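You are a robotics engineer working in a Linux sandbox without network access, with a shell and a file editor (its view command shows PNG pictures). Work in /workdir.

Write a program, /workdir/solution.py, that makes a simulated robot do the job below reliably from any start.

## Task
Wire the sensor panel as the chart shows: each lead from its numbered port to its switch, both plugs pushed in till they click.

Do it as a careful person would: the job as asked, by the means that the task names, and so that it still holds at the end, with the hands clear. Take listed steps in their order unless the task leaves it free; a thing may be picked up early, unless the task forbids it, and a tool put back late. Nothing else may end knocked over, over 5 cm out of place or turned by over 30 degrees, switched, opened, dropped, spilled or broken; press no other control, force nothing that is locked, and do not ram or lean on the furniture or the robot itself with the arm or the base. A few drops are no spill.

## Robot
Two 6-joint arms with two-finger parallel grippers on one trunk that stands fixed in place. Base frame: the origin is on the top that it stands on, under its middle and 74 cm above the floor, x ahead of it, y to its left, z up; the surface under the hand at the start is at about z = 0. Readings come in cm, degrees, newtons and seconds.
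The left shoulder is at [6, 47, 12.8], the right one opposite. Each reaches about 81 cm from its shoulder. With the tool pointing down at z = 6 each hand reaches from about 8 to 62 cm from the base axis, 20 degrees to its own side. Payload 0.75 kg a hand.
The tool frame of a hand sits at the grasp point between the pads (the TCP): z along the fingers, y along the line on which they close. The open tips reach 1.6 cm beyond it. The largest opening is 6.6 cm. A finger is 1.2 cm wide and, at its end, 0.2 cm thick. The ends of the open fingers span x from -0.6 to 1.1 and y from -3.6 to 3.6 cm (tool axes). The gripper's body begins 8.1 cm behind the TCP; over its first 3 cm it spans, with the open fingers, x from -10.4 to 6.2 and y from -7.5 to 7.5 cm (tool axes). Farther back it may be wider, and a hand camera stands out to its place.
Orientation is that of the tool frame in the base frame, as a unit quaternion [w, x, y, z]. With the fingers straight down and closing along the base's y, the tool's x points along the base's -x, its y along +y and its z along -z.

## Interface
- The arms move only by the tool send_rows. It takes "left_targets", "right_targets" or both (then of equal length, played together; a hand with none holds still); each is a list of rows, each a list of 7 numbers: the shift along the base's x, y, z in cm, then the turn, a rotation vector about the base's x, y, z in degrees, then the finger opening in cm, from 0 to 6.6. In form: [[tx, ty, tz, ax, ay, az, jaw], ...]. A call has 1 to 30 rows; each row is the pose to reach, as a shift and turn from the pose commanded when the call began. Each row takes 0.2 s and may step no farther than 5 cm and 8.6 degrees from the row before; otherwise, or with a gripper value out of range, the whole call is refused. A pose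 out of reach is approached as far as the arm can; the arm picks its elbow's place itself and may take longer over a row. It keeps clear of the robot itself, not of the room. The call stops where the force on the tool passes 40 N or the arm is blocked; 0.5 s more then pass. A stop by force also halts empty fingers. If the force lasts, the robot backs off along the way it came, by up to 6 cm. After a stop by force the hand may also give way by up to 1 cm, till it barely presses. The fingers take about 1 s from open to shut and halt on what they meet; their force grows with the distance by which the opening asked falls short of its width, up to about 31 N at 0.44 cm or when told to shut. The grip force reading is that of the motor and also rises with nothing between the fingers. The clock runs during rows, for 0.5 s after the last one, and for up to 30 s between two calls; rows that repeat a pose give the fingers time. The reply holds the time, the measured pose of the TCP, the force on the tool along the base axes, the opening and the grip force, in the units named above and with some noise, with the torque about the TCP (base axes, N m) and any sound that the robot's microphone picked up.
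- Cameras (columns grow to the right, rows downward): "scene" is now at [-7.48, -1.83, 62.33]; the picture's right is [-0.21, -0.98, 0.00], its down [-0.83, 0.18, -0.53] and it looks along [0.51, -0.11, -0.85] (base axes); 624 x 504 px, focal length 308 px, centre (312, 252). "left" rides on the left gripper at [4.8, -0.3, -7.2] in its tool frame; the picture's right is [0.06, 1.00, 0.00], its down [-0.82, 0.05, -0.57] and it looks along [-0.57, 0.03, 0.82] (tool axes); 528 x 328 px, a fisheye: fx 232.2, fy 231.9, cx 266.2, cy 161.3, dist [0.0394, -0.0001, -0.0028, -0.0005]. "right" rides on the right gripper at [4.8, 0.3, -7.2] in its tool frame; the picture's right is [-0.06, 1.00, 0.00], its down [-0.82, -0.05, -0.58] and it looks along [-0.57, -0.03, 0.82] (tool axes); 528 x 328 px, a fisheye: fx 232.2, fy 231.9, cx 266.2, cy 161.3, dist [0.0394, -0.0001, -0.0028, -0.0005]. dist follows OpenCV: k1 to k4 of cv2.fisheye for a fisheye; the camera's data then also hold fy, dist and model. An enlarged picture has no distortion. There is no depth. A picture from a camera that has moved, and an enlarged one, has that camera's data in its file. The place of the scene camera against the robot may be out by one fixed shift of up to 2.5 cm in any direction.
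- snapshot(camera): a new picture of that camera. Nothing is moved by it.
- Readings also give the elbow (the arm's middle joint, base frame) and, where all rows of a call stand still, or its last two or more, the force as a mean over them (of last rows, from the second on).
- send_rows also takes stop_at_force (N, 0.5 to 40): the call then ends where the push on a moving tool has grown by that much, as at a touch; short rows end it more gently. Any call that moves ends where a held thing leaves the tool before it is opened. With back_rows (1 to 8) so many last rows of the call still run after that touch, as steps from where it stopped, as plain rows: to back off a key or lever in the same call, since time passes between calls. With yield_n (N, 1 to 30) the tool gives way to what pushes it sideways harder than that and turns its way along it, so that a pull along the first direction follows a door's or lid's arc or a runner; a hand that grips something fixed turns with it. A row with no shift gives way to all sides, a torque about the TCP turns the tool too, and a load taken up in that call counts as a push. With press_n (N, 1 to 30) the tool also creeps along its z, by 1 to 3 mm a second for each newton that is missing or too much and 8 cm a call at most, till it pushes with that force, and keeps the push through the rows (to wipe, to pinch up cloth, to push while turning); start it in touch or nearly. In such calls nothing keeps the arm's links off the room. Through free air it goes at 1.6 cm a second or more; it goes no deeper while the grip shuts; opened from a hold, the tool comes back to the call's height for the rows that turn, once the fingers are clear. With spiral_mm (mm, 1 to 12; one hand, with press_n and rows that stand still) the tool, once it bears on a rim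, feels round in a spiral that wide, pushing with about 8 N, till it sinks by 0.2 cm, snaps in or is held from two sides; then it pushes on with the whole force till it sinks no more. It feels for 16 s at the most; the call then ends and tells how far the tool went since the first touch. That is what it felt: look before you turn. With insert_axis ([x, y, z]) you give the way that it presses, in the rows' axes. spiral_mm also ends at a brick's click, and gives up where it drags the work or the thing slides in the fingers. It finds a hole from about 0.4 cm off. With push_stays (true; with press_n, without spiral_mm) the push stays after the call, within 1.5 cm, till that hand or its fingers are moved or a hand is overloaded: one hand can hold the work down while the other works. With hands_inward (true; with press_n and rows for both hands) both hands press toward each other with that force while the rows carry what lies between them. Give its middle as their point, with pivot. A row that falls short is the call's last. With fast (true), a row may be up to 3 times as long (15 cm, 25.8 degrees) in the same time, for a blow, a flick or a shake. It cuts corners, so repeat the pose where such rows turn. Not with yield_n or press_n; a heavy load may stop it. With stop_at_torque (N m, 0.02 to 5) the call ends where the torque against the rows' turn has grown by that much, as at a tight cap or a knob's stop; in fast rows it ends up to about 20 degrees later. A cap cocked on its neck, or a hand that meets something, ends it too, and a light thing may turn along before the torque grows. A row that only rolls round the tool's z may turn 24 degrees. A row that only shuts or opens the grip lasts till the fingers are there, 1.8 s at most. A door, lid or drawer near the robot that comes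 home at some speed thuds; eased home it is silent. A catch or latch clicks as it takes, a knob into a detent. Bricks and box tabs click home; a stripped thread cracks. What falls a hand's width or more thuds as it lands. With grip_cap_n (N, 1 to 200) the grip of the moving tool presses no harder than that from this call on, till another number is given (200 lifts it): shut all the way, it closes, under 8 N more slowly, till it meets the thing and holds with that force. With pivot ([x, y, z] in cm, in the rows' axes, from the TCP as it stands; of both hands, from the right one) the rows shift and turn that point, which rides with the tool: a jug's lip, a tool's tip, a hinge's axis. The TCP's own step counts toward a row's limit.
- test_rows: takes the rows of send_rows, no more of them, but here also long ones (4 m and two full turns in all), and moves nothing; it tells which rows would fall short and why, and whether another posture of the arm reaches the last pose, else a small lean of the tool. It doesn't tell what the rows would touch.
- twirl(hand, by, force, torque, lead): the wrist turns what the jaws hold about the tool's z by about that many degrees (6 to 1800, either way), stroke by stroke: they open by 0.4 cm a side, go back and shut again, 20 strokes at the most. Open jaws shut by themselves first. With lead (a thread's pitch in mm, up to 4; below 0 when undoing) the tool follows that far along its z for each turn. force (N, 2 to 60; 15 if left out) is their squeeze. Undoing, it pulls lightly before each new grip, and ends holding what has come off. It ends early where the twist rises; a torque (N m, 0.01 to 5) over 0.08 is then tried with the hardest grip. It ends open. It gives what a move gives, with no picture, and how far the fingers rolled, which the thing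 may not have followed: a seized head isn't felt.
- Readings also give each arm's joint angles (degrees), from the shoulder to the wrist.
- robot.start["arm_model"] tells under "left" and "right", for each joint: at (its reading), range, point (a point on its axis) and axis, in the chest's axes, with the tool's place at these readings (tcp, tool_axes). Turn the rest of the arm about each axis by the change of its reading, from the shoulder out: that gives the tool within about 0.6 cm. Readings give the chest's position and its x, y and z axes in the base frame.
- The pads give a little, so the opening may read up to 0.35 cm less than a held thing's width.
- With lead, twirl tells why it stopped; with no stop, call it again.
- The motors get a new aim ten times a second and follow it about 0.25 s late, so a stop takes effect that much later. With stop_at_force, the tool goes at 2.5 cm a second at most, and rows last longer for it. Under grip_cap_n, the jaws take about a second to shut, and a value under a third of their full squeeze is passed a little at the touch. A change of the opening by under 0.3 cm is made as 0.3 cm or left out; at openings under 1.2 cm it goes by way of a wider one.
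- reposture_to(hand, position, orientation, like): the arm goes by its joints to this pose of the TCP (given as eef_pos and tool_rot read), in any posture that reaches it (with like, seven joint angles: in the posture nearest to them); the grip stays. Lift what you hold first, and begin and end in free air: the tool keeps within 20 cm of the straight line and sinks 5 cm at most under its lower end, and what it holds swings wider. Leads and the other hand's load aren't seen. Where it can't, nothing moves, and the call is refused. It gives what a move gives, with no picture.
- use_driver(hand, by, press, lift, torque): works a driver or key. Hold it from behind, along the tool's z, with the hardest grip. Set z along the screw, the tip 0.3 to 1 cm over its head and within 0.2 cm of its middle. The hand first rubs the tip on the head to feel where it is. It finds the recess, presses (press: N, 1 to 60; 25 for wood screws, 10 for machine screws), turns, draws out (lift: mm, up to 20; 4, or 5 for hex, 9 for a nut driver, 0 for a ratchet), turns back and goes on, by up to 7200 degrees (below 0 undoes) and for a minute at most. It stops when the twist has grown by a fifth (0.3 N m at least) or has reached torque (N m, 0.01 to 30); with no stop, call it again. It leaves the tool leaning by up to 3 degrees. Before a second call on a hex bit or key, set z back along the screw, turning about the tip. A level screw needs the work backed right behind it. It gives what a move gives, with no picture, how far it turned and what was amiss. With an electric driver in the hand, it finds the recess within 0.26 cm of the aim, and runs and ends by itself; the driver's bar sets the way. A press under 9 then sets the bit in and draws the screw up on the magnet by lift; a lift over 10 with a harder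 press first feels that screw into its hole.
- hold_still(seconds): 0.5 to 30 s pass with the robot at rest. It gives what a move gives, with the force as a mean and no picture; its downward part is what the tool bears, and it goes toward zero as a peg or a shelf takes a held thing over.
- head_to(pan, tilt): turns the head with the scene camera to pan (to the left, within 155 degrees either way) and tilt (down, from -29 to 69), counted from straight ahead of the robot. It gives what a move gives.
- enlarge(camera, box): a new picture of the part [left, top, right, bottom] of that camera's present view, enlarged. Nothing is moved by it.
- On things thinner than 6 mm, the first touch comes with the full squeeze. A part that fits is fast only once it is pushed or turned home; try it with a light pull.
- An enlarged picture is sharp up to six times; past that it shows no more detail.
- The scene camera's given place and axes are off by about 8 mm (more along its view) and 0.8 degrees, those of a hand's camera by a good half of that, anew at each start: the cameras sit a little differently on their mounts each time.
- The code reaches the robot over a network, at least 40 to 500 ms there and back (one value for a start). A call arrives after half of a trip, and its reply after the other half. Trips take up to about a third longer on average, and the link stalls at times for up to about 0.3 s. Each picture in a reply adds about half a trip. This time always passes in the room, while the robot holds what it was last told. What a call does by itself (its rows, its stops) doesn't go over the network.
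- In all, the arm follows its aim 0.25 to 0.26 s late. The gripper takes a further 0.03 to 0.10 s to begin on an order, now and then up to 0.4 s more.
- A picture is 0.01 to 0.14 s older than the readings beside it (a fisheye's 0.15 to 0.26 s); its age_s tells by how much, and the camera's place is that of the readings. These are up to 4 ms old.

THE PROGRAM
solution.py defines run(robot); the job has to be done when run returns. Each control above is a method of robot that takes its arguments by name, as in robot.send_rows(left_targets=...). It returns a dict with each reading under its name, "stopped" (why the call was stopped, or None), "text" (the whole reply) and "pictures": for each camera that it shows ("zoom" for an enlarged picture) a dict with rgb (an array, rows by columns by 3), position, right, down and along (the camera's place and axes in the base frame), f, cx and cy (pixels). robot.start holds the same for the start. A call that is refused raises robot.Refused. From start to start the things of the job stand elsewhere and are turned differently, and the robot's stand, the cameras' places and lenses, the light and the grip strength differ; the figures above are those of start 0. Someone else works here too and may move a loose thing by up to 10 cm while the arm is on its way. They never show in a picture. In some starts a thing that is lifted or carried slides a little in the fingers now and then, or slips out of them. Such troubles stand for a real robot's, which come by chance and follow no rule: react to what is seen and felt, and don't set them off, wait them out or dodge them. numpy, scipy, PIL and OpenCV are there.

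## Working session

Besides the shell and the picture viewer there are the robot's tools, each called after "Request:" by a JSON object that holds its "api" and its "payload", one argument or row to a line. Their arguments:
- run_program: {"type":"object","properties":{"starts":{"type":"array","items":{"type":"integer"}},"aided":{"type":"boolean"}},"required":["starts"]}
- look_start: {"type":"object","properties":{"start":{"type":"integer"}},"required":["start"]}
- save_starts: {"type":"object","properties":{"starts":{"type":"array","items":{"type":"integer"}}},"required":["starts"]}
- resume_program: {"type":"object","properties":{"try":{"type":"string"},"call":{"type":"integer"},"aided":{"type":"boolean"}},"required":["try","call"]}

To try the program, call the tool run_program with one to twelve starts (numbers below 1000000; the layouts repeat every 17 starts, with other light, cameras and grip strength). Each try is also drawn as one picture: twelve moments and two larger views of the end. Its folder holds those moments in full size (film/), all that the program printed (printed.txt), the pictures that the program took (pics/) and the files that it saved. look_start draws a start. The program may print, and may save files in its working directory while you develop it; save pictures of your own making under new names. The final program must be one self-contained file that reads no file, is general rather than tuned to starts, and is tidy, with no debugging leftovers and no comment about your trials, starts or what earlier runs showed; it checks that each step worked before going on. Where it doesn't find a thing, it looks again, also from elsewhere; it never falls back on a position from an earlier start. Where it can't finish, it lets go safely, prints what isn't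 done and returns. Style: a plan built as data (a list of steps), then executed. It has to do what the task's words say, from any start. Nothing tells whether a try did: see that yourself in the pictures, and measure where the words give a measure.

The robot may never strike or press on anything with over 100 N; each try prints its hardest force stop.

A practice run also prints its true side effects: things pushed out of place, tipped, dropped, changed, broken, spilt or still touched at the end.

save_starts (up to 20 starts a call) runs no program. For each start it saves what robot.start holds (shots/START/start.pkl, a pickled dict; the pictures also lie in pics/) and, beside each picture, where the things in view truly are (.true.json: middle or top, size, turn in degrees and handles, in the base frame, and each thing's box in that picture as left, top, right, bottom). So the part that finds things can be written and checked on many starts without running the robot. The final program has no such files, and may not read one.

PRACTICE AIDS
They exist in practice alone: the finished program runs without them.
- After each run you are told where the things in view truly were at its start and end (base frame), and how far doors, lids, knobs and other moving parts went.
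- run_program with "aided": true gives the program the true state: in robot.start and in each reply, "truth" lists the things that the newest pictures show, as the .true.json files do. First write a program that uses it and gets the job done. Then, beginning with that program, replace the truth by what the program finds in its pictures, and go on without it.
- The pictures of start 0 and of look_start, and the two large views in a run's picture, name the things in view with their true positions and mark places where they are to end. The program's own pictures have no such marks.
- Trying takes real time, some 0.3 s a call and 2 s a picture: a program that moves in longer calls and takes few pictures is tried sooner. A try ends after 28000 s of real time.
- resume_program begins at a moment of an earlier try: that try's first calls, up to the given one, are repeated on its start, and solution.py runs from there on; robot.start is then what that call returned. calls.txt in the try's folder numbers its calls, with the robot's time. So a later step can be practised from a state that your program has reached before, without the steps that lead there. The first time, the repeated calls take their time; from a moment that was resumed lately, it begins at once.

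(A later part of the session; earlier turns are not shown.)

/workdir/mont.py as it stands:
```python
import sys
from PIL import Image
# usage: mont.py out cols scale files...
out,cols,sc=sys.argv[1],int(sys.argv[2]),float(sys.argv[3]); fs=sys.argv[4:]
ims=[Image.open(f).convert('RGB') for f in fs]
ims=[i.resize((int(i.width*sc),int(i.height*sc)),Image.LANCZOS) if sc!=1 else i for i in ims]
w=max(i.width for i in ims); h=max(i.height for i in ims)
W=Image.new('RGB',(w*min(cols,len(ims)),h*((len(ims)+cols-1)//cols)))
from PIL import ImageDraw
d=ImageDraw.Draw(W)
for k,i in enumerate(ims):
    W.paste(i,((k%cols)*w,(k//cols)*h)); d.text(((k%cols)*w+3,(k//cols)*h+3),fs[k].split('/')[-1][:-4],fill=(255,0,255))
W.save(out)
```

```bash
cd /workdir && cat src/b_arm.py src/d_hand.py; cat src/a_geom.py
```

```text
# ---------------------------------------------------------------- the arm and what is in its way

SHOULDERS = {"left": np.array([6.0, 47.0, 12.8]), "right": np.array([6.0, -47.0, 12.8])}
UPPER_ARM, FOREARM, HAND, KINK, WIDE = 30.594, 30.0, 19.97, 11.31, 6.6
LIMITS = np.array([[-170, -98, 46, -120, 15, -165], [170, 66, 168, 120, 120, 165]])


def forward(side, q):
    swing = about(2, q[0])
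    forearm = swing @ about(1, q[1] + q[2])
    R = forearm @ about(2, q[3]) @ about(1, q[4]) @ about(2, q[5])
    elbow = SHOULDERS[side] + UPPER_ARM * (swing @ about(1, q[1] + KINK))[:, 2]
    return elbow + FOREARM * forearm[:, 2] + HAND * R[:, 2], R


def arm_joints(side, wrist):
    """The first three joints for a place of the wrist; straight toward it where it is too far."""
    w = wrist - SHOULDERS[side]
    d = np.clip(length(w), 5, UPPER_ARM + FOREARM - 1e-3)
    upper, fore = np.degrees(np.arccos([(d * d + UPPER_ARM ** 2 - FOREARM ** 2) / (2 * d * UPPER_ARM),
                                        (d * d + FOREARM ** 2 - UPPER_ARM ** 2) / (2 * d * FOREARM)]))
    return np.array([heading_of(w), 90 - pitch_of(unit(w)) - upper - KINK, upper + fore + KINK])


def inverse(side, p, R):
    q = arm_joints(side, p - HAND * R[:, 2])
    M = (about(2, q[0]) @ about(1, q[1] + q[2])).T @ R
    return np.r_[q, np.degrees([np.arctan2(M[1, 2], M[0, 2]), np.arccos(M[2, 2]), np.arctan2(M[2, 1], -M[2, 0])])]


def leeway(q):
    """How far the joints are from their nearest limit."""
    return min((q - LIMITS[0]).min(), (LIMITS[1] - q).min())


def cramp(side, p, R):
    """How much too close the wrist comes to its own shoulder's axis to work with ease."""
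    return max(22 - length((p - HAND * R[:, 2] - SHOULDERS[side])[:2]), 0)


def joint_torques(side, q, point, force):
    """What the joints must give, in N m, to push with a force at a point of the tool's frame."""
    def place(joints):
        p, R = forward(side, joints)
        return p + R @ point

    return np.array([(place(q + k) - place(q)) @ force for k in 0.01 * np.eye(6)]) / np.radians(0.01) / 100


def block(low, high):
    """Points at most 2 cm apart that fill a box."""
    return list(product(*(np.linspace(a, b, int((b - a) / 2) + 2) for a, b in zip(low, high))))


GRIPPER_BODY = np.array(block([-2.3, -7.6, -10.6], [2.8, 7.6, -8]) + block([-11, -2.4, -14.5], [-4, 2.4, -9.5])
                        + block([3.8, -1.2, -9.7], [6.2, 1.2, -7]) + block([-3, -3, -23], [3, 3, -11]))
FINGER = np.array([(x, y, z) for z, y, xs in [(1.6, 0.2, (-0.22, 0.8)), (0.6, 0.55, (-0.4, 0.95)), (-0.4, 1.0, (-0.6, 1.1)),
                                              (-2, 1.7, (-1.1, 1.5)), (-4, 2.55, (-1.8, 1.9)), (-6, 2.7, (-2.4, 2.4))] for x in xs])
POSTS = [((0, 0), 5.0, 4.0), ((0, 0), 3.0, 70.0)] + [(s[:2], r, h) for s in SHOULDERS.values() for r, h in ((11.3, 15.0), (7.5, 22.0))]


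def gripper_points(p, R, opening):
    finger = FINGER + [0, opening / 2, 0]
    return p + np.vstack([GRIPPER_BODY, finger, finger * [1, -1, 1]]) @ R.T


class Panel:
    """The row of sockets from left to right, what is plugged in, and the room that all of it takes."""

    def __init__(self, sockets, normal, labels):
        self.sockets, self.normal, self.labels = sockets, normal, labels
        self.left = across(normal)[0]
        self.plugged = {}

    def local(self, points):
        """Depth behind the face, place to the left of the first socket, and height."""
        return (points - self.sockets[0] * [1, 1, 0]) @ np.array([self.normal, self.left, UP]).T

    def gap(self, points):
        return -self.local(points)[..., 0]

    def seated(self, socket):
        """The pose of a plug that is home in a socket."""
        return Plug(self.sockets[socket] - COLLAR * self.normal, self.normal)

    def hides(self, camera, points):
        """Whether the panel's boxes stand between the camera and these points."""
        eye, far = self.local(camera), self.local(points)
        crossing = eye + (far - eye) * (eye[0] / (eye[0] - far[:, :1]))
        end = self.local(self.sockets[-1])[1]
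        return (far[:, 0] > 0) & (crossing[:, 2] > 1.9) & (crossing[:, 1] < 3.4) & (crossing[:, 1] > end - 3.4)

    def clearance(self, points):
        """The least distance from these points to the panel, its chart, its plugs and the robot's posts."""
        places = self.local(self.sockets)[:, 1]
        boxes = [([0, places[-1] - 2.7, 2.2], [5, 2.7, 10.7]), ([1, places[-1] - 2, 2.2], [5, 2, 12.7]),
                 ([3.5, places[-1] - 6.5, 0], [5, 6.5, 13.5]), ([6, places[-1] - 8, 0], [60, 4, 40])]
        boxes += [([-4.6, places[k] - 0.6, 4.2], [0, places[k] + 0.6, 5.6]) for k in self.plugged]
        low, high = np.moveaxis(np.array(boxes), 1, 0)
        local = self.local(points)[:, None]
        outside = np.linalg.norm(np.maximum(np.maximum(low - local, local - high), 0), axis=-1).min()
        return min([outside] + [np.maximum(np.linalg.norm(points[:, :2] - centre, axis=1) - radius, points[:, 2] - top).min()
                                for centre, radius, top in POSTS])


BOWS = np.array([[0, 0, 0], [-4, 0, 3], [0, 0, 7], [-8, 0, 6], [6, 0, 4], [-6, 0, 0], [-12, 0, 12], [10, 0, 10], [0, 0, 18],
                 [0, 7, 5], [0, -7, 5], [-12, 0, 0]])


def route(side, start, end, panel):
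    """Joint rows through free air: the wrist goes straight or in a bow, and turns evenly, early or late."""
    def room(q):
        p, R = forward(side, q)
        return -9 if p[2] < lowest or leeway(q) < least else panel.clearance(gripper_points(p, R, WIDE)) if panel else 9

    poses = forward(side, start), forward(side, end)
    a, b = (p - HAND * R[:, 2] for p, R in poses)
    lowest, least = min(8, *(p[2] - 1 for p, _ in poses)), min(-6, leeway(start) - 2, leeway(end) - 2)
    count = int(max(length(b - a) / 2.8, np.abs(end - start).max() / 6, 2))
    for wanted, pace, bow in product((2, 0.5), (0, 0.3, -0.3), BOWS):
        wanted = min(wanted, room(start) - 0.3, room(end) - 0.3)
        path = [np.r_[arm_joints(side, a + t * (b - a) + np.sin(np.pi * t) * bow), start[3:] + (t + pace * np.sin(np.pi * t)) * (end - start)[3:]]
                for t in np.arange(1, count + 1) / count]
        if all(room(q) > wanted for q in path[:-1]):
            return path
    raise Trouble("no free way for the arm")
# ---------------------------------------------------------------- one hand

BAND = np.array([0.5, 1.8, 1.1, 0.5, 0.6, 0.5])  # How far each joint's aim can move before friction lets it follow.
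STIFFNESS = np.array([1.1, 2.5, 4.1, 0.45, 1.25, 0.18])  # N m for each degree that a joint lags.
MOST_SAG = np.array([2, 3, 3, 6, 4, 6])


class Hand:
    """An arm with soft joints: each rests at its aim, less its sag and the slack of its friction."""

    def __init__(self, robot, side):
        self.robot, self.side, self.clicks = robot, side, 0
        self.read(robot.start)
        self.aim, self.jaw = self.joints, min(self.width, WIDE)
        self.sag, self.slack, self.way = np.zeros(6), np.zeros(6), np.ones(6)
        self.lens = robot.start["pictures"][side]
        view = View(self.lens)
        self.mount, self.camera_axes = (view.position - self.p) @ self.R, self.R.T @ view.axes
        self.camera_shift = np.zeros(3)
        self.panel_shift = np.zeros(3)

    def read(self, reply):
        self.p = np.array(reply[f"{self.side}_eef_pos"], float)
        self.R = Rotation.from_quat(np.roll(reply[f"{self.side}_tool_rot"], -1)).as_matrix()
        self.width, self.force = reply[f"{self.side}_gripper_width"], reply[f"{self.side}_force"]
        self.joints = inverse(self.side, self.p, self.R)
        self.clicks += len(re.findall("^heard.*snap", reply["text"], re.M))

    def targets(self, aims):
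        """Joint aims as the argument of a call; the turn is counted on past half a circle."""
        origin, turned = forward(self.side, self.aim)
        rows, spin = [], np.zeros(3)
        for q in aims:
            p, R = forward(self.side, q)
            short = turn_vector(R @ turned.T)
            spin = short if short @ spin > -90 ** 2 else short - 360 * unit(short)
            rows.append(np.r_[p - origin, spin, self.jaw].tolist())
        return {f"{self.side}_targets": rows}

    def can_follow(self, path):
        aims = [q + self.sag for q in path[::-(len(path) // 30 + 1)][::-1]]
        return "fall short" not in self.robot.test_rows(**self.targets(aims))["text"]

    def play(self, aims, jaw=None):
        """Send joint aims as rows; a stop is raised as Trouble."""
        self.jaw = self.jaw if jaw is None else jaw
        rows = []
        for last, q in zip([self.aim, *aims], aims):
            (a, Ra), (b, Rb) = forward(self.side, last), forward(self.side, q)
            parts = int(max(length(b - a) / 4.2, length(turn_vector(Rb @ Ra.T)) / 7.5)) + 1
            rows += list(np.linspace(last, q, parts + 1)[1:])
        while rows:
            count = 30 if all(length(row[3:6]) < 170 for row in self.targets(rows[:30])[f"{self.side}_targets"]) else 22
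            part, rows = rows[:count], rows[count:]
            reply = self.robot.send_rows(**self.targets(part))
            for q in part:
                self.slack, self.aim = np.clip(self.slack + q - self.aim, -BAND / 2, BAND / 2), q
            self.read(reply)
            if reply["stopped"] or "out of reach" in reply["text"]:
                self.aim, self.slack = self.joints, np.zeros(6)
                raise Trouble(reply["stopped"] or f"the {self.side} arm fell short")

    def set_jaw(self, jaw):
        self.play([self.aim], jaw)

    def learn_sag(self, share=1.0):
        self.sag = np.clip(self.sag + share * (self.aim - self.slack - self.joints - self.sag), -MOST_SAG, MOST_SAG)

    def follow(self, path, jaw=None):
        """Go along joint rows through free air."""
        self.play([q + self.sag for q in path + path[-1:]], jaw)
        self.learn_sag()

    def sweep(self, path):
        """Go along joint rows with a gentle start and stop, so that what hangs from the hand swings little."""
        path = np.array([self.joints, *path])
        places = (1 - np.cos(np.linspace(0, np.pi, 30)[1:])) / 2 * (len(path) - 1)
        self.follow(list(np.transpose([np.interp(places, range(len(path)), joint) for joint in path.T])))

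    def glide(self, p, R, step=1.5, jaw=None):
        """Go straight to a pose."""
        count = int(length(p - self.p) / step) + 1
        spin = turn_vector(R @ self.R.T)
        path = [inverse(self.side, self.p + t * (p - self.p), turn(t * spin) @ self.R) for t in np.arange(1, count + 1) / count]
        if max(np.abs(np.diff([self.joints] + path, axis=0)).max(0)) > 60:
            raise Trouble("the wrist would have to turn over")
        going = path[-1] - self.joints
        slack = np.where(np.abs(going) > 0.15, np.sign(going) * BAND / 2, self.slack)
        self.play([q + self.sag + slack for q in path + path[-1:]], jaw)

    def prepare(self, p, R, direction):
        """Have each joint settle from the side on which it will go on along this direction."""
        self.way = np.where(inverse(self.side, p + 0.3 * direction, R) > inverse(self.side, p, R), 1, -1)

    def place(self, p, R, jaw=None, share=0.5):
        """Come to rest exactly at a pose in free air, each joint from its prepared side."""
        goal = inverse(self.side, p, R)
        aim = goal + self.sag + self.way * BAND / 2
        behind = aim - self.way * (BAND + 0.4) * ((goal - self.joints) * self.way < 0.3 + BAND / 2 - self.way * self.slack)
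        count = int(np.abs(behind - self.aim).max() / 2.5) + 1
        self.play([*np.linspace(self.aim, behind, count + 1)[1:], *(behind + t * (aim - behind) for t in (0, 0.45, 0.8, 1, 1))], jaw)
        self.learn_sag(share)
        note("   place", self.p - p, turn_vector(self.R @ R.T), "sag", self.sag)

    def relax(self):
        """Take the push out of the arm."""
        self.play(list(np.linspace(self.aim, self.joints + self.sag, 5)[1:]))

    def look(self, points, margin=12):
        """An enlarged picture from the hand's camera that takes in these points."""
        local = ((np.reshape(points, (-1, 3)) - self.p) @ self.R - self.mount - self.camera_shift) @ self.camera_axes
        angle = np.arccos(unit(local)[:, 2])
        radius = angle * np.polyval([*self.lens["dist"][::-1], 1], angle ** 2)
        uv = unit(local[:, :2]) * radius[:, None] * self.lens["f"] + [self.lens["cx"], self.lens["cy"]]
        size = np.array(self.lens["rgb"].shape[1::-1])
        half = np.clip(np.ptp(uv, axis=0).max() / 2 + margin, 45, size.min() / 2 - 4)
        middle = np.clip((uv.min(0) + uv.max(0)) / 2, half, size - half)
        reply = self.robot.enlarge(camera=self.side, box=[int(b) for b in np.r_[middle - half, middle + half]])
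        return View(reply["pictures"]["zoom"], self.R @ self.camera_shift)

    def find_fingers(self):
        """How well the open fingers fit their picture, and the shift of the camera that they show."""
        view = self.look(self.p + box_corners([-0.6, -3.3, -0.4], [0.8, 3.3, 1.6]) @ self.R.T, 25)
        shift, score = fit_fingers(view, self.p, self.R, self.width)
        note("calibrate", self.side, shift, score)
        return score, self.camera_shift + shift

    def touch_down(self, p, R):
        """Go to a pose just over the top, then on down till the fingertips rest on it."""
        self.glide(p, R, 0.5)
        most = max(self.force[2] + 6, 24)
        for depth in np.arange(0.2, 1.7, 0.2):
            self.play([inverse(self.side, p - depth * UP, R) + self.sag + self.slack] * 2)
            note("   touch", depth, self.p[2] - p[2] + depth, self.force[2], most)
            if self.p[2] > p[2] - depth + 0.2 or self.force[2] > most:
                return

    def in_hand(self, plug):
        return Plug((plug.origin - self.p) @ self.R, plug.axis @ self.R, plug.score)

    def in_room(self, held):
        return Plug(self.p + self.R @ held.origin, self.R @ held.axis, held.score)
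"""Wire the sensor panel as its chart shows.

The head camera reads the chart and finds sockets and plugs; each hand's own
camera then guides the grasp and the way into the socket. Lengths are in cm,
angles in degrees, forces in N.
"""
import re
from collections import Counter
from dataclasses import dataclass
from itertools import islice, product

import cv2
import numpy as np
from scipy import ndimage
from scipy.optimize import least_squares, linear_sum_assignment
from scipy.sparse.csgraph import dijkstra
from scipy.spatial.distance import cdist
from scipy.spatial.transform import Rotation

UP = np.array([0.0, 0.0, 1.0])


class Trouble(Exception):
    """An attempt went wrong in a way that a fresh look may mend."""


# ---------------------------------------------------------------- geometry

def unit(v):
    v = np.asarray(v, float)
    return v / np.linalg.norm(v, axis=-1, keepdims=True)


def length(v):
    return float(np.linalg.norm(v))


def wrap(angle):
    return (angle + 180) % 360 - 180


def turn(vector):
    return Rotation.from_rotvec(np.asarray(vector, float), degrees=True).as_matrix()


def turn_vector(R):
    return Rotation.from_matrix(R).as_rotvec(degrees=True)


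def about(axis, angle):
    c, s = np.cos(np.radians(angle)), np.sin(np.radians(angle))
    i, j = (axis + 1) % 3, (axis + 2) % 3
    R = np.eye(3)
    R[i, i], R[i, j], R[j, i], R[j, j] = c, -s, s, c
    return R


def level(heading):
    a = np.radians(heading)
    return np.stack([np.cos(a), np.sin(a), 0 * a], -1)


def heading_of(d):
    return float(np.degrees(np.arctan2(d[1], d[0])))


def pitch_of(d):
    return float(np.degrees(np.arcsin(d[2])))


def across(d):
    """The level direction to the left of d, and the one above it."""
    left = unit(np.cross(UP, d))
    return left, np.cross(d, left)


def aligning(a, b):
    """The shortest turn that takes direction a to direction b."""
    axis = np.cross(a, b)
    return turn(axis * np.degrees(np.arctan2(length(axis), a @ b)) / max(length(axis), 1e-9))


def tool(heading, lean, roll=0.0):
    """Fingers down, leaning toward the heading and rolled about it."""
    return about(2, heading) @ about(0, roll) @ about(1, 180 - lean)


def box_corners(low, high):
    return np.array(list(product(*zip(low, high))), float)
```

```bash
cd /workdir && cat lg.sh; ./lg.sh 027_start15 15 100 | cut -c1-170
```

```text
#!/bin/bash
# compact log: lg.sh RUN [from] [to] ; full=1 for all
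f=$(ls -d /workdir/runs/$1*)/log.txt
if [ -n "$full" ]; then pat='joints allow a turn about the tool.s z of: [^h]*$'; else pat='joints allow a turn about the tool.s z of: [^h]*$|   place|hold |  down|False$|  held|  ring|likeness|heard: snap|   seen|calibrate'; fi
awk -F'[][]' -v a=${2:-0} -v b=${3:-99999} '$2>=a && $2<=b' $f | grep -Ev "$pat" | cut -c1-${w:-170}
[18]    socket [ 1.6  -4.14  1.25] 6 0.96
[18]    socket [ 1.39 -0.77  1.22] 5 0.96
[18]    socket [1.18 5.94 1.11] 4 0.98
[20] scene shift [1.25 1.78 0.  ] [array([1.11, 0.99, 1.07]), array([1.39, 2.56, 1.22])]
[20] == survey 0
[22]   seat  set()
[22] survey {'o': [(38, -13, -77, 0.97), (38, 33, 70, 0.97)], 'y': [(21, 20, 85, 0.98), (17, -26, -95, 0.98)], 'g': [(42, -12, -94, 0.94), (46, 34, 84, 0.93)], 'b': [(32,
[22] == plug_in green 7 0
[24]   seat  set()
[24] survey {'o': [(38, 33, 71, 0.97), (38, -13, -79, 0.96)], 'y': [(21, 20, 85, 0.98), (17, -26, -95, 0.98)], 'g': [(42, -12, -94, 0.94), (46, 34, 83, 0.93)], 'b': [(32,
[25]    crowd 0.0 detour 9.0
[25] pick green left 10 0 -8 15.9 gap -1.5
[28] !! the green plug is out of reach
[30] == plug_in green 7 1
[32]   seat  set()
[32] survey {'o': [(38, 33, 71, 0.97), (38, -13, -79, 0.96)], 'y': [(21, 20, 85, 0.98), (17, -26, -95, 0.98)], 'g': [(42, -12, -95, 0.95), (46, 34, 84, 0.93)], 'b': [(32,
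[33]    crowd 0.0 detour 9.0
[33] pick green left 10 0 -8 15.9 gap -1.5
[36] !! the green plug is out of reach
[38] == plug_in green 7 2
[40]   seat  set()
[40] survey {'o': [(38, -13, -78, 0.97), (38, 33, 71, 0.97)], 'y': [(21, 20, 85, 0.98), (17, -26, -94, 0.98)], 'g': [(42, -12, -95, 0.95), (46, 34, 84, 0.93)], 'b': [(32,
[41]    crowd 0.0 detour 9.0
[41] pick green left 10 0 -8 15.9 gap -1.5
[44] !! the green plug is out of reach
[46] == plug_in green 7 3
[50] survey {'o': [(38, 33, 72, 0.96), (38, -13, -79, 0.95)], 'y': [(21, 20, 85, 0.98), (17, -26, -94, 0.98)], 'g': [(42, -12, -93, 0.93), (46, 34, 84, 0.92)], 'b': [(32,
[51]    crowd 0.0 detour 9.0
[51] pick green left 10 0 -8 16.4 gap -1.6
[54] !! the green plug is out of reach
[56] == plug_in green 7 4
[58] survey {'o': [(38, 33, 72, 0.96), (38, -13, -78, 0.95)], 'y': [(21, 20, 86, 0.98), (17, -26, -94, 0.98)], 'g': [(42, -12, -93, 0.93), (46, 34, 84, 0.92)], 'b': [(32,
[59]    crowd 0.0 detour 9.0
[59] pick green left 10 0 -8 16.3 gap -1.6
[62] !! the green plug is out of reach
[64] == plug_in green 7 5
[66] survey {'o': [(38, 33, 72, 0.96), (38, -13, -79, 0.95)], 'y': [(21, 20, 86, 0.98), (17, -26, -94, 0.97)], 'g': [(42, -12, -93, 0.93), (46, 34, 84, 0.92)], 'b': [(32,
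[67]    crowd 0.0 detour 9.0
[67] pick green left 10 0 -8 16.4 gap -1.6
[70] !! the green plug is out of reach
[72] == plug_in green 7 6
[76] survey {'o': [(38, -13, -77, 0.96), (38, 33, 71, 0.96)], 'y': [(17, -26, -94, 0.99), (21, 20, 86, 0.99)], 'g': [(42, -12, -94, 0.96), (46, 34, 85, 0.94)], 'b': [(32,
[77]    crowd 0.0 detour 9.0
[78] tug green [46.02 34.06  0.7 ] 9 [45.04 26.16  0.7 ] -99 left 45 42 8
[78]    cheapest 1.04
[78]    to [22.61 31.31  2.68] [31.92 32.19  0.7 ] 8
[82]    ** ['stopped in row 9 (left hand): the force on the tool passed its limit at 44 N (the readings are from after the stop); the commanded pose is now the measured o
[82] !! stopped in row 9 (left hand): the force on the tool passed its limit at 44 N (the readings are from after the stop); the commanded pose is now the measured one
[84] == plug_in green 7 7
[86] survey {'o': [(38, -13, -78, 0.97), (38, 33, 71, 0.96)], 'y': [(17, -26, -93, 0.99), (21, 20, 86, 0.99)], 'g': [(42, -12, -94, 0.96), (46, 34, 85, 0.94)], 'b': [(32,
[87]    crowd 0.0 detour 9.0
[88] tug green [46.02 34.09  0.7 ] 9 [45.04 26.16  0.7 ] -99 left 45 42 8
[88]    cheapest 1.05
[88]    to [22.61 31.31  2.68] [31.92 32.2   0.7 ] 8
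[92]    ** ['stopped in row 8 (left hand): the force on the tool passed its limit at 50 N (the readings are from after the stop); the commanded pose is now the measured o
[92] !! stopped in row 8 (left hand): the force on the tool passed its limit at 50 N (the readings are from after the stop); the commanded pose is now the measured one
[94] == plug_in green 3 0
[98]   seat  set()
[98] survey {'o': [(38, -13, -78, 0.96), (38, 33, 73, 0.96)], 'y': [(21, 20, 86, 0.98), (17, -26, -94, 0.98)], 'g': [(42, -12, -94, 0.95), (46, 34, 84, 0.94)], 'b': [(32,
[99]    crowd 0.0 detour 0.0
[99] pick green left 10 0 -8 15.6 gap -1.5
```

```bash
cd /workdir && ls runs/027_start15* | head -20; ls runs/027_start15*/film | head -20
```

```text
calls.txt
film
film.png
log.txt
pics
printed.txt
solution.py
00_0s.png
01_91s.png
02_145s.png
03_270s.png
04_491s.png
05_686s.png
06_939s.png
07_1136s.png
08_1384s.png
09_1689s.png
10_1786s.png
11_1925s.png
```

```bash
cd /workdir && cat pics.py; python3 pics.py 027_start15 2 1.0 23 24 27 81; full=1 ./lg.sh 027_start15 25 28; full=1 ./lg.sh 027_start15 78 82; ./lg.sh 026_start15 20 60
```

```text
import sys,glob,subprocess,json
import numpy as np
from PIL import Image
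def folder(r): return (glob.glob(f'/workdir/runs/{r}') or glob.glob(f'/workdir/runs/{r}*'))[0]
def table(r):
    run=folder(r); calls=[int(l.split()[0]) for l in open(run+'/calls.txt') if 'enlarge' in l]
    return dict(zip(calls,sorted(glob.glob(run+'/pics/*_zoom.png'),key=lambda f:int(f.split('/')[-1].split('_')[0]))))
def picture(r,n):
    f=table(r)[n]; j=json.load(open(f[:-4]+'.json')); j['rgb']=np.array(Image.open(f).convert('RGB')); return j
if __name__=='__main__':
    import os,shutil
    if os.path.exists('/workdir/v/a.png'): os.remove('/workdir/v/a.png')
    T=table(sys.argv[1]); fs=[]
    for n in sys.argv[4:]: shutil.copy(T[max(k for k in T if k<=int(n))],f'/workdir/v/{n}.png'); fs.append(f'/workdir/v/{n}.png')
    subprocess.run(['python3','/workdir/mont.py','/workdir/v/a.png',sys.argv[2],sys.argv[3]]+fs)
    for f in fs: os.remove(f)
[25]    crowd 0.0 detour 9.0
[25] pick green left 10 0 -8 15.9 gap -1.5
[28]    seen [46.3  36.23  1.38] 85 3 1.0 0.71 shift [0.2  0.98 0.  ]
[28] !! the green plug is out of reach
[78] tug green [46.02 34.06  0.7 ] 9 [45.04 26.16  0.7 ] -99 left 45 42 8
[78]    cheapest 1.04
[78]    to [22.61 31.31  2.68] [31.92 32.19  0.7 ] 8
[82]    ** ['stopped in row 9 (left hand): the force on the tool passed its limit at 44 N (the readings are from after the stop); the commanded pose is now the measured o
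[82] !! stopped in row 9 (left hand): the force on the tool passed its limit at 44 N (the readings are from after the stop); the commanded pose is now the measured one
[21] survey {'o': [(38, -13, -79, 0.96), (38, 33, 71, 0.96)], 'y': [(21, 20, 86, 0.98), (17, -26, -95, 0.98)], 'g': [(46, 34, 86, 0.94), (42, -12, -93, 0.93)], 'b': [(32,
[21] == plug_in green 7 0
[23] survey {'o': [(38, 33, 71, 0.96), (38, -13, -78, 0.96)], 'y': [(21, 20, 85, 0.98), (17, -26, -95, 0.98)], 'g': [(42, -12, -93, 0.93), (46, 34, 86, 0.93)], 'b': [(32,
[24]    crowd 0.0 detour 0.0
[24] pick green right 45 42 15 20.6 gap 2.5
[33]    shut 1.3 [0.23 0.05 0.19]
[42]    cheapest 0.06
[42] lay [ 27.44 -20.88   2.14] -75
[47] == plug_in green 7 1
[50] survey {'o': [(37, 33, 85, 0.97), (36, -13, -86, 0.97)], 'y': [(16, -26, -97, 0.99), (20, 20, 88, 0.99)], 'g': [(19, -6, 84, 0.99), (23, -23, -83, 0.98)], 'b': [(36,
[51]    crowd 0.0 detour 0.0
[51] pick green right 0 28 0 0.0 gap 21.8
[60]    shut 1.32 [-0.09 -0.01  0.09]
```

View /workdir/v/a.png

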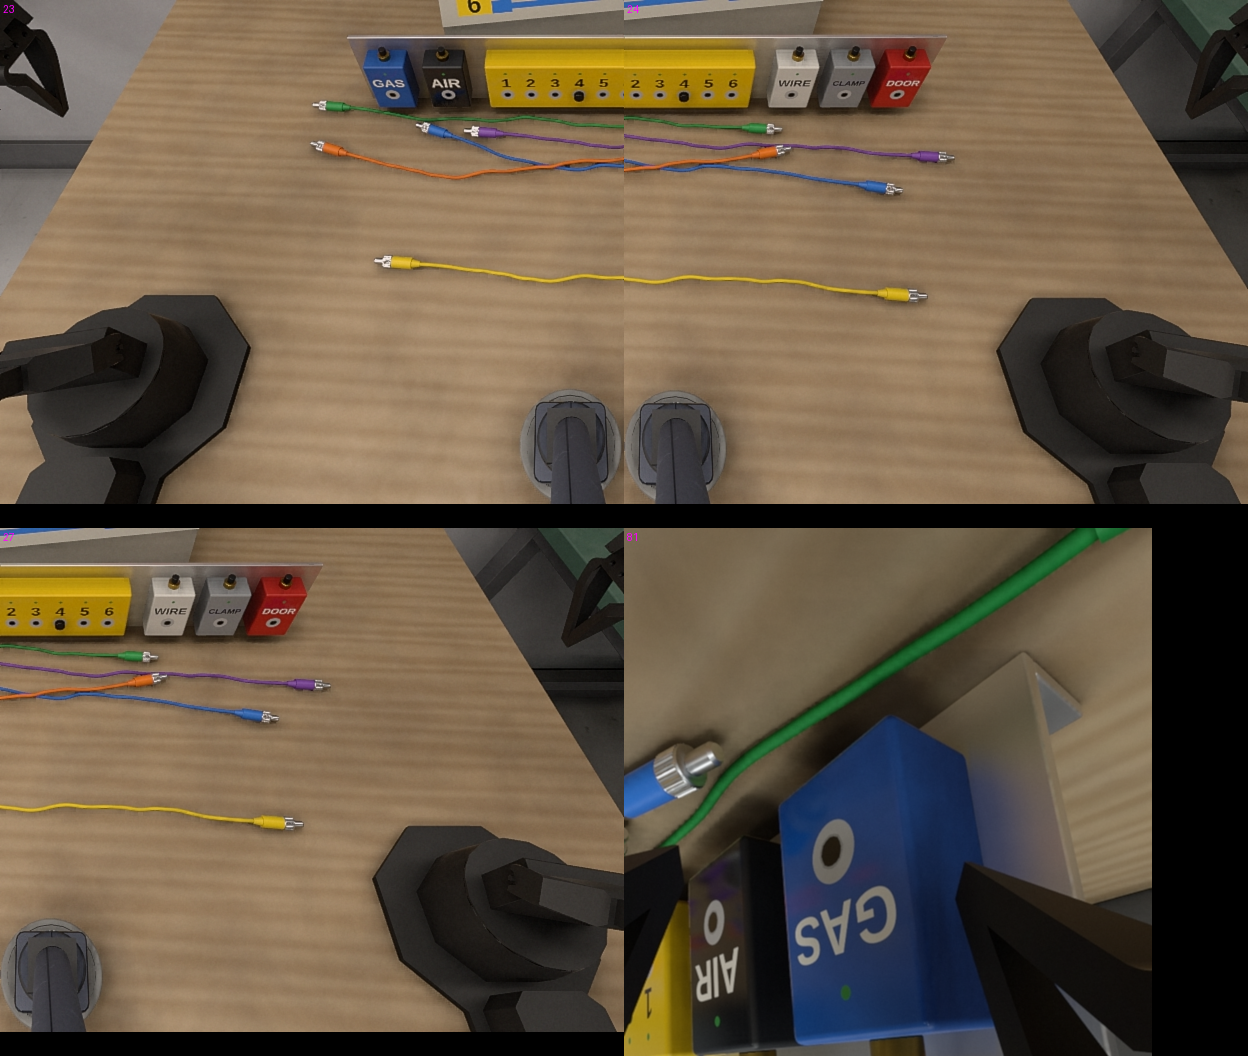

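```bash
cd /workdir && ./lg.sh 027_start16 22 50 | cut -c1-200; echo ...; full=1 ./lg.sh 027_start16 436 482 | cut -c1-220; echo; ./lg.sh 027_start15 400 423 | cut -c1-200
```

```text
[22]   seat  set()
[22] survey {'o': [(40, 39, 89, 0.97), (39, -8, -90, 0.97)], 'y': [(19, 40, 87, 0.98), (16, -7, -92, 0.97)], 'g': [(37, -21, -87, 0.95), (35, 26, 91, 0.95)], 'b': [(27, -
[22] == plug_in orange 1 0
[24]   seat  set()
[24] survey {'o': [(40, 39, 89, 0.97), (39, -8, -90, 0.97)], 'y': [(19, 40, 87, 0.98), (16, -7, -92, 0.97)], 'g': [(37, -21, -86, 0.95), (35, 26, 91, 0.94)], 'b': [(22, 1
[25]    crowd 0.0 detour 0.0
[26] tug orange [39.17 -8.09  0.7 ] 11 [41.76  0.84  0.7 ] -11 left 10 35 0
[26]    cheapest 1.97
[26]    to [24.72  5.    2.62] [33.08 -2.46  0.7 ] -43
[31] !! the orange cord isn't where it was
[33] == plug_in orange 1 1
[35]   seat  set()
[35] survey {'o': [(40, 39, 89, 0.97), (39, -8, -90, 0.96)], 'y': [(19, 40, 87, 0.98), (16, -7, -92, 0.97)], 'g': [(37, -21, -87, 0.95), (35, 26, 91, 0.95)], 'b': [(27, -
[36]    crowd 0.0 detour 0.0
[36] pick orange left 32 35 15 7.4 gap 4.6
[45]    shut 1.31 [0.36 0.01 0.48]
...
[439]   seat 1:-0.01(0.00) 2:-0.06(0.00) 3:-0.04(0.00) 5:-0.06(0.00) 6:-0.07(0.00) 7:-0.06(-0.01) 8:-0.04(0.00) 9:-0.06(0.01) set()
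[439] survey {'y': [(18, 36, 81, 0.98), (-3, -5, 30, 0.84)]}
[440]    crowd 0.0 detour 0.0
[440] pick yellow left 0 28 8 0.8 gap 24.9
[443]    seen [17.19 35.57  0.67] 83 -3 1.0 0.83 shift [-1.18 -1.34  0.  ]
[445]    place [ 0.04  0.05 -0.  ] [-0.09 -0.11  0.18] sag [ 0.68  0.15 -0.4  -0.42 -1.04  0.89]
[446]    seen [17.5  35.76  0.64] 83 -3 0.84
[446]    hold [ 0.  -1.3  2.7]
[447]    place [ 0.06  0.07 -0.01] [ 0.23 -0.15 -0.03] sag [ 0.66  0.11 -0.41 -0.55 -1.07  0.96]
[448]    down [-0.03  0.01  0.14] z 1.89
[449]    shut 1.28 [-0.06  0.05  0.08]
[451]    held [-1.    0.01  1.87] [-0.88 -0.01  0.47] 0.66 w 1.28
[451] insert yellow 0 left 0
[455]    ** ['stopped in row 6 (left hand): the force on the tool passed its limit at 40 N (the readings are from after the stop); the commanded pose is now the measured 
[455] !! stopped in row 6 (left hand): the force on the tool passed its limit at 40 N (the readings are from after the stop); the commanded pose is now the measured one
[457] !! the wrist would have to turn over
[464]    ** ['left hand out of reach, approached as far as the arm can: row 6 (row 6: joint 4 at its end (1 is at the shoulder); short by 0.8 cm and 4.0 degrees)']
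[464] !! the left arm fell short
[464] == plug_in yellow 0 1
[469]   seat 1:-0.01(0.00) 2:-0.06(0.00) 3:-0.04(0.00) 5:-0.06(0.00) 6:-0.08(-0.01) 7:-0.07(-0.03) 8:-0.03(0.01) 9:-0.06(0.01) set()
[469] survey {'y': [(8, -4, 152, 0.99), (13, -2, -158, 0.97)]}
[470]    crowd 0.0 detour 0.0
[470] pick yellow left 0 28 0 0.0 gap 30.6
[473]    seen [11.95 -3.63  2.44] -159 6 1.0 0.88 shift [ 0.1  -1.33  0.  ]
[475]    place [ 0.14  1.41 -1.42] [1.19 1.08 1.42] sag [-1.11  3.   -3.    1.81  4.   -2.33]
[476]    seen [10.69 -5.15  2.3 ] -149 11 0.3
[476] !! the yellow plug isn't where it was
[478]    ** ['left hand out of reach, approached as far as the arm can: row 21 (row 21: joint 4 at its end (1 is at the shoulder); short by 1.0 cm and 4.0 degrees)']
[478] !! the left arm fell short
[479]    ** ['left hand out of reach, approached as far as the arm can: row 2 (row 2: joint 4 at its end (1 is at the shoulder); short by 1.6 cm and 6.0 degrees)']
[479] !! the left arm fell short
[480]    ** ['left hand out of reach, approached as far as the arm can: row 1 (row 1: joint 4, 5 at its end (1 is at the shoulder); short by 0.9 cm and 3.0 degrees)']
[480] !! the left arm fell short
[480] == plug_in yellow 0 2
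[481]    ** ['left hand out of reach, approached as far as the arm can: row 1 (row 1: joint 4, 5 at its end (1 is at the shoulder); short by 0.9 cm and 3.0 degrees)']
[481] !! the left arm fell short
[482]    ** ['left hand out of reach, approached as far as the arm can: row 1 (row 1: joint 4, 5 at its end (1 is at the shoulder); short by 1.1 cm and 4.0 degrees)']
[482] !! the left arm fell short

[406]    touch 0.2 0.18 3.2 24
[407]    touch 0.4 0.17 3.7 24
[408]    touch 0.6 0.05 3.4 24
[409]    touch 0.8 0.09 3.6 24
[410]    touch 1.0 0.13 6.6 24
[411]    touch 1.2 0.33 9.9 24
[412]    shut 0.32 [ 0.43 -0.29 -0.28]
[414]    ** ['stopped in row 13 (right hand): the force on the tool passed its limit at 47 N (the readings are from after the stop); the commanded pose is now the measure
[414] !! stopped in row 13 (right hand): the force on the tool passed its limit at 47 N (the readings are from after the stop); the commanded pose is now the measured one
[418] == plug_in blue 8 2
[423]   seat 1:-0.08(0.00) 2:-0.06(-0.00) 5:0.24(0.30) 9:0.11(0.16) {9, 5}
[423] survey {'y': [(22, 21, 64, 0.98)], 'g': [(42, -12, -94, 0.95), (46, 34, 84, 0.93)], 'b': [(29, -27, -42, 0.98), (39, 12, 48, 0.97)]}
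```

```bash
cd /workdir && grep -E "^ *(45[0-9]|46[0-5]) " runs/027_start16*/calls.txt | cut -c1-260; ls runs/027_start16*/film; python3 pics.py 027_start16 2 1.0 437 438 465 466;  ./lg.sh 027_start16 50 440 | grep -E "survey|pick|tug|lay|insert|!!" | cut -c1-150 | tail -22
```

```text
450 628.5 s send_rows
451 628.6 s enlarge
452 628.9 s test_rows
453 631.0 s send_rows
454 637.6 s send_rows
455 639.3 s send_rows
456 640.7 s send_rows
457 641.7 s send_rows
458 643.1 s send_rows
459 644.0 s send_rows
460 650.1 s send_rows
461 651.1 s send_rows
462 653.1 s send_rows
463 659.7 s send_rows
464 661.5 s send_rows
465 661.5 s enlarge
00_0s.png
01_45s.png
02_97s.png
03_160s.png
04_258s.png
05_400s.png
06_611s.png
07_760s.png
08_889s.png
09_1076s.png
10_1235s.png
11_1389s.png
[186] survey {'y': [(12, -10, -94, 0.98), (18, 36, 80, 0.97)], 'g': [(21, -4, 88, 0.98)], 'b': [(17, 20, 102, 1.0), (28, -26, -75, 0.84)], 'p': [(29, 
[188] tug green [20.67 -3.7   0.7 ] 7 [ 20.4 -10.6   0.7] -90 left 0 28 0
[208] survey {'y': [(18, 36, 82, 0.97), (-1, -7, -116, 0.96)], 'g': [(13, -7, 81, 0.99)], 'b': [(17, 20, 103, 1.0), (28, -26, -74, 0.99)], 'p': [(28, 
[209] pick green right 0 22 0 0.4 gap 30.3
[220] lay [16.65  2.92  1.71] 60
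[230] survey {'y': [(18, 36, 81, 0.98), (-3, -5, 30, 0.84)], 'g': [(17, 3, 59, 0.98)], 'b': [(17, 20, 103, 0.99), (28, -26, -74, 0.99)], 'p': [(29, -1
[231] pick green left 0 28 0 0.1 gap 27.1
[242] insert green 3 left 0
[271] survey {'y': [(18, 36, 81, 0.97), (-3, -5, 30, 0.84)], 'b': [(17, 20, 103, 0.99), (28, -26, -74, 0.99)], 'p': [(29, -17, -88, 0.97), (28, 30, 92
[272] pick purple right 0 28 0 0.0 gap 15.0
[283] insert purple 9 right 0
[310] survey {'y': [(18, 36, 81, 0.97), (-3, -5, 30, 0.85)], 'b': [(17, 20, 103, 0.99), (28, -26, -73, 0.97)], 'p': [(24, -6, 58, 0.98)]}
[311] pick purple right 0 22 0 2.4 gap 19.4
[322] insert purple 5 right 8
[352] survey {'y': [(18, 36, 81, 0.97), (-3, -5, 30, 0.84)], 'b': [(17, 20, 103, 0.99), (28, -26, -73, 0.98)]}
[353] pick blue right 0 28 0 0.0 gap 15.9
[364] insert blue 8 right 0
[398] survey {'y': [(18, 36, 81, 0.97), (-3, -5, 30, 0.84)], 'b': [(24, -5, 71, 0.99)]}
[399] pick blue right 0 22 0 0.9 gap 19.5
[410] insert blue 6 right 0
[439] survey {'y': [(18, 36, 81, 0.98), (-3, -5, 30, 0.84)]}
[440] pick yellow left 0 28 8 0.8 gap 24.9
```

View /workdir/v/a.png

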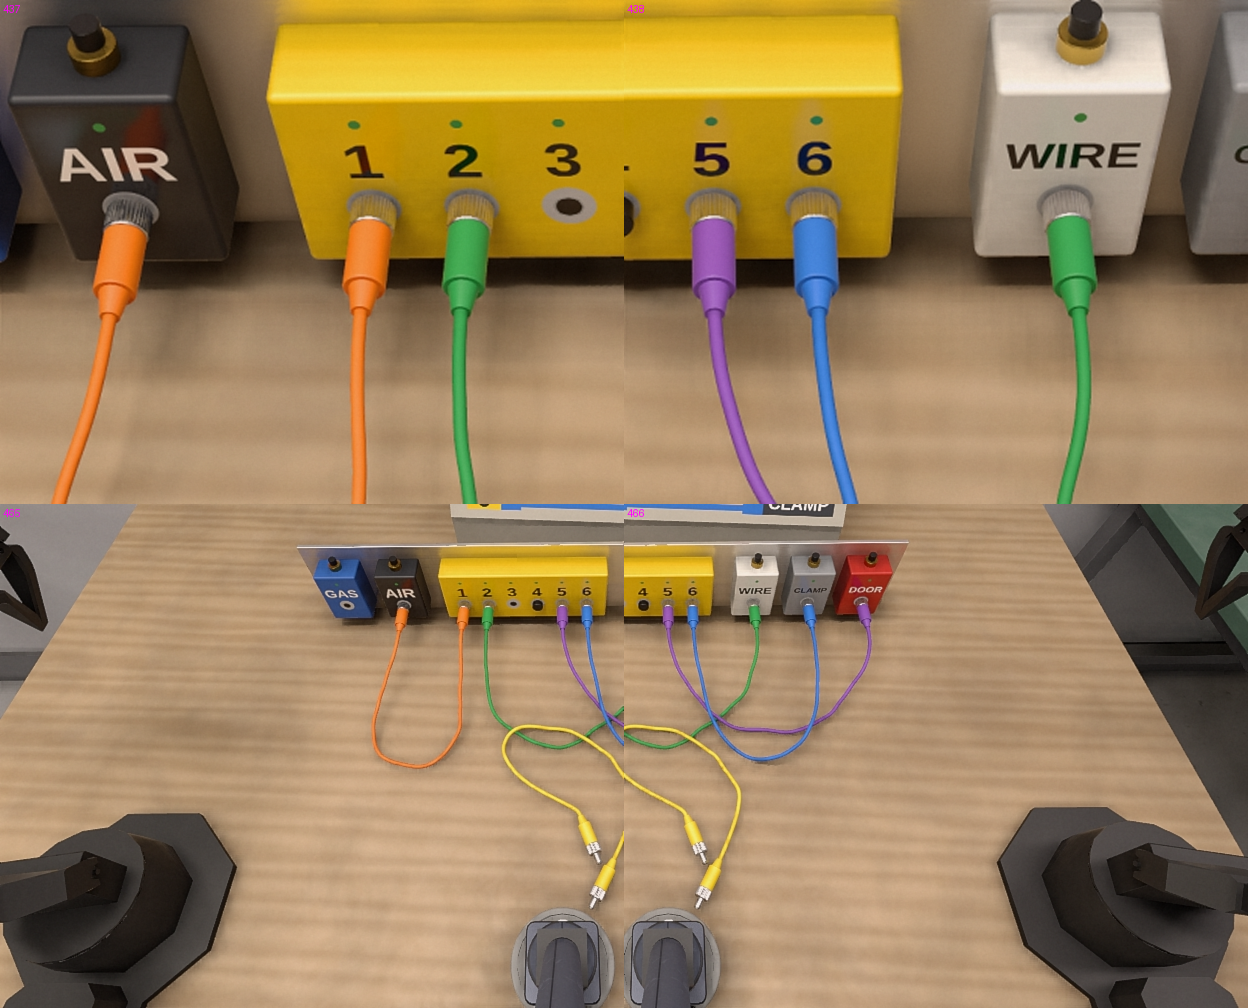

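```bash
cd /workdir && ./lg.sh 027_start15 372 405 | cut -c1-200; python3 pics.py 027_start15 2 1.0 391 392 403 420; grep -E "^ *(389|39[0-9]|41[89]|42[0-3]) " runs/027_start15*/calls.txt | tr '\n' ';'
```

```text
[374] == plug_in blue 8 0
[380]   seat 1:-0.07(0.01) 2:-0.06(0.00) 5:-0.05(0.00) 9:-0.03(0.01) set()
[380] survey {'y': [(22, 21, 64, 0.98)], 'g': [(42, -12, -93, 0.95), (46, 34, 84, 0.92)], 'b': [(32, -27, -93, 0.83), (41, 18, 71, 0.76)]}
[381]    crowd 5.31 detour 0.0
[381] pick blue right 0 28 0 5.3 gap 12.2
[387] !! another lead lies across the blue plug
[389] == plug_in blue 8 1
[394]   seat 1:-0.08(0.00) 2:-0.06(-0.00) 5:-0.07(-0.01) 9:-0.02(0.02) set()
[394] survey {'y': [(22, 21, 65, 0.98)], 'g': [(42, -12, -93, 0.96), (46, 34, 84, 0.92)], 'b': [(32, -27, -93, 0.83), (41, 18, 71, 0.76)]}
[395]    crowd 5.7 detour 0.0
[396] tug blue [ 32.34 -26.76   0.7 ] 7 [ 32.8 -19.8   0.7] 87 right 0 28 0
[396]    cheapest 0.51
[396]    to [ 14.99 -23.16   2.64] [ 21.84 -24.48   0.7 ] -12
389 710.7 s send_rows;390 711.1 s enlarge;391 711.7 s enlarge;392 712.5 s enlarge;393 713.3 s enlarge;394 713.9 s enlarge;395 714.8 s test_rows;396 715.5 s test_rows;397 720.0 s send_rows;398 721.7 s send_rows;399 722.0 s enlarge;418 759.5 s send_rows;419 759.9 s enlarge;420 760.5 s enlarge;421 761.4 s enlarge;422 762.1 s enlarge;423 762.7 s enlarge;
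```

View /workdir/v/a.png

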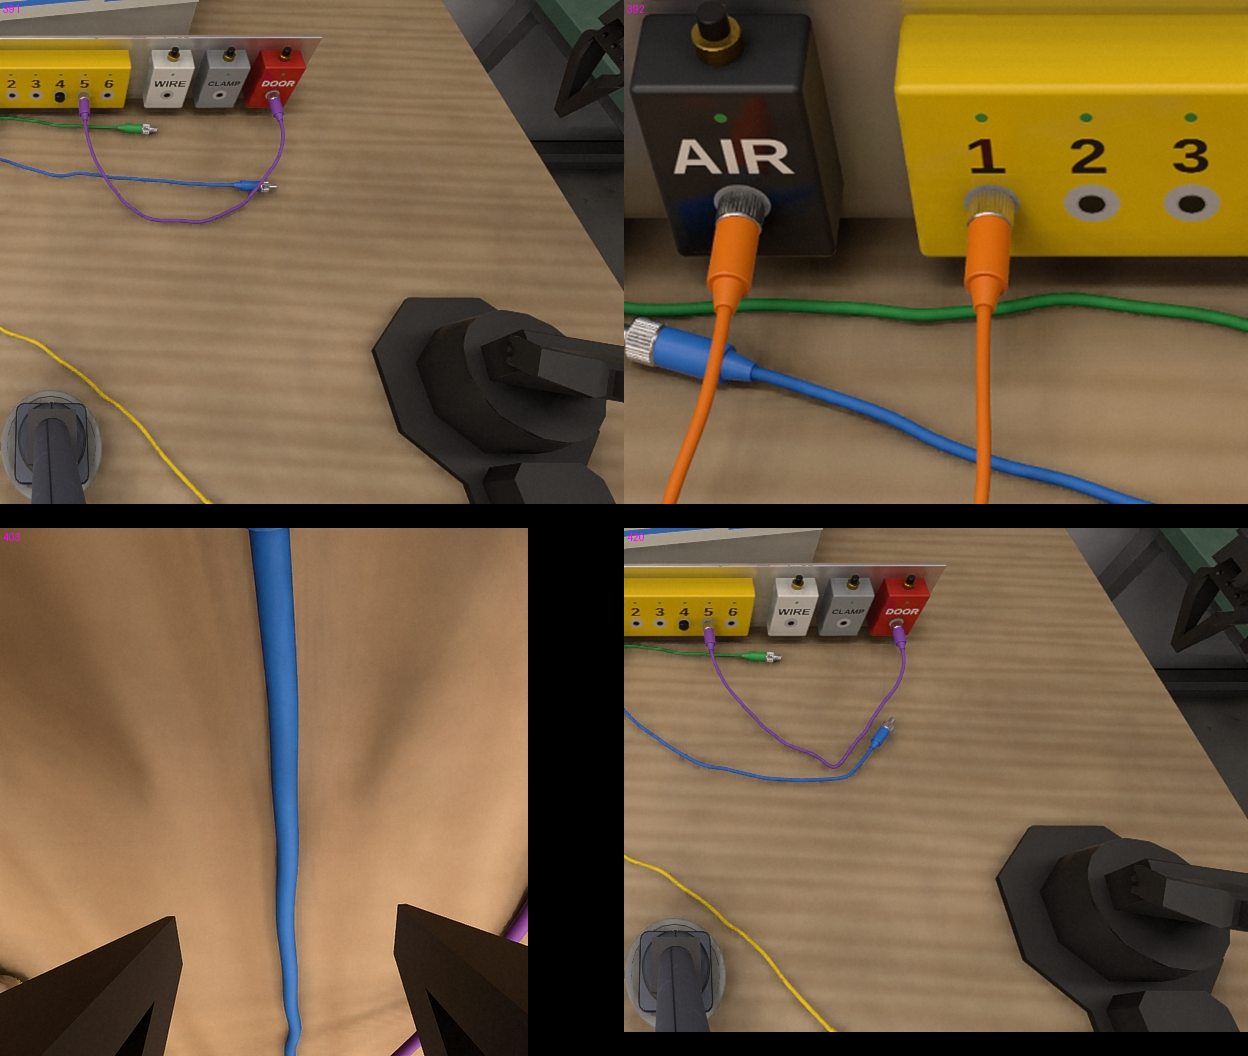

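```bash
cd /workdir && cp solution.py /tmp/sol_keep.py && cat > solution.py <<'EOF'
import numpy as np
def run(robot):
    print({k: v for k, v in robot.start.items() if k.startswith("left")})
    r = robot.hold_still(seconds=1)
    print(r["text"][:900])
    robot.snapshot(camera="scene")
    robot.snapshot(camera="left")
    robot.snapshot(camera="right")
EOF
cat src/hooks.py; cat src/dev.py; cat build.py
```

```text
# dev hooks
np.set_printoptions(precision=2, suppress=True, linewidth=250)
STATE = dict(n=0, t=0, truth=None)
def note(*a):
    with open('log.txt', 'a') as f: print(f"[{STATE['n']}]", *[round(float(x), 2) if isinstance(x, (float, np.floating)) else x for x in a], file=f)
class Spy:
    def __init__(s, robot): s.r = robot; s.start = robot.start; s.Refused = robot.Refused
    def __getattr__(s, k):
        f = getattr(s.r, k)
        def call(**kw):
            r = f(**kw); STATE['n'] += 1; STATE['t'] = r.get('t', STATE['t']); STATE['truth'] = r.get('truth') or STATE['truth']
            ex = [l for l in r['text'].split('\n') if 'joints allow' not in l and not l.startswith(('left_', 'right_', 't:', 'chest', 'head ', 'stops so far', 'every row'))]
            if k in ('send_rows', 'test_rows') and ex: note('   **', ex)
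            return r
        return call
_run = run
def run(robot):
    import traceback
    try: _run(Spy(robot))
    except Exception: note(traceback.format_exc()); raise
    finally: note('end t', STATE['t'])
import pickle, glob, json
np.set_printoptions(precision=2,suppress=True,linewidth=200)
def draw(view,pts,col=(255,0,255),im=None,k=1):
    if im is None: im=cv2.resize(view.rgb,None,fx=k,fy=k,interpolation=cv2.INTER_CUBIC)
    for p in np.reshape(pts,(-1,2)): cv2.circle(im,tuple(np.round(((p+.5)*k-.5)*8).astype(int).tolist()),10,col,-1,cv2.LINE_AA,3)
    return im
def save(n,im): cv2.imwrite(n,np.ascontiguousarray(im[...,::-1]))
LAST=[]
def note(*a): LAST.append(a)
import glob,sys,re,py_compile,ast
src='\n\n'.join(open(f).read().rstrip('\n')+'\n' for f in sorted(glob.glob('/workdir/src/[a-z]_*.py')))
if 'final' in sys.argv:
    src=''.join(l for l in src.splitlines(True) if not l.lstrip().startswith('note('))
    src=src.replace('except Trouble as trouble:\n                break','except Trouble:\n                break')
else:
    for f in sys.argv[1:]: src+='\n'+open(f).read()
    src+=open('/workdir/src/hooks.py').read()
open('/workdir/solution.py','w').write(src); py_compile.compile('/workdir/solution.py',doraise=True)
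```

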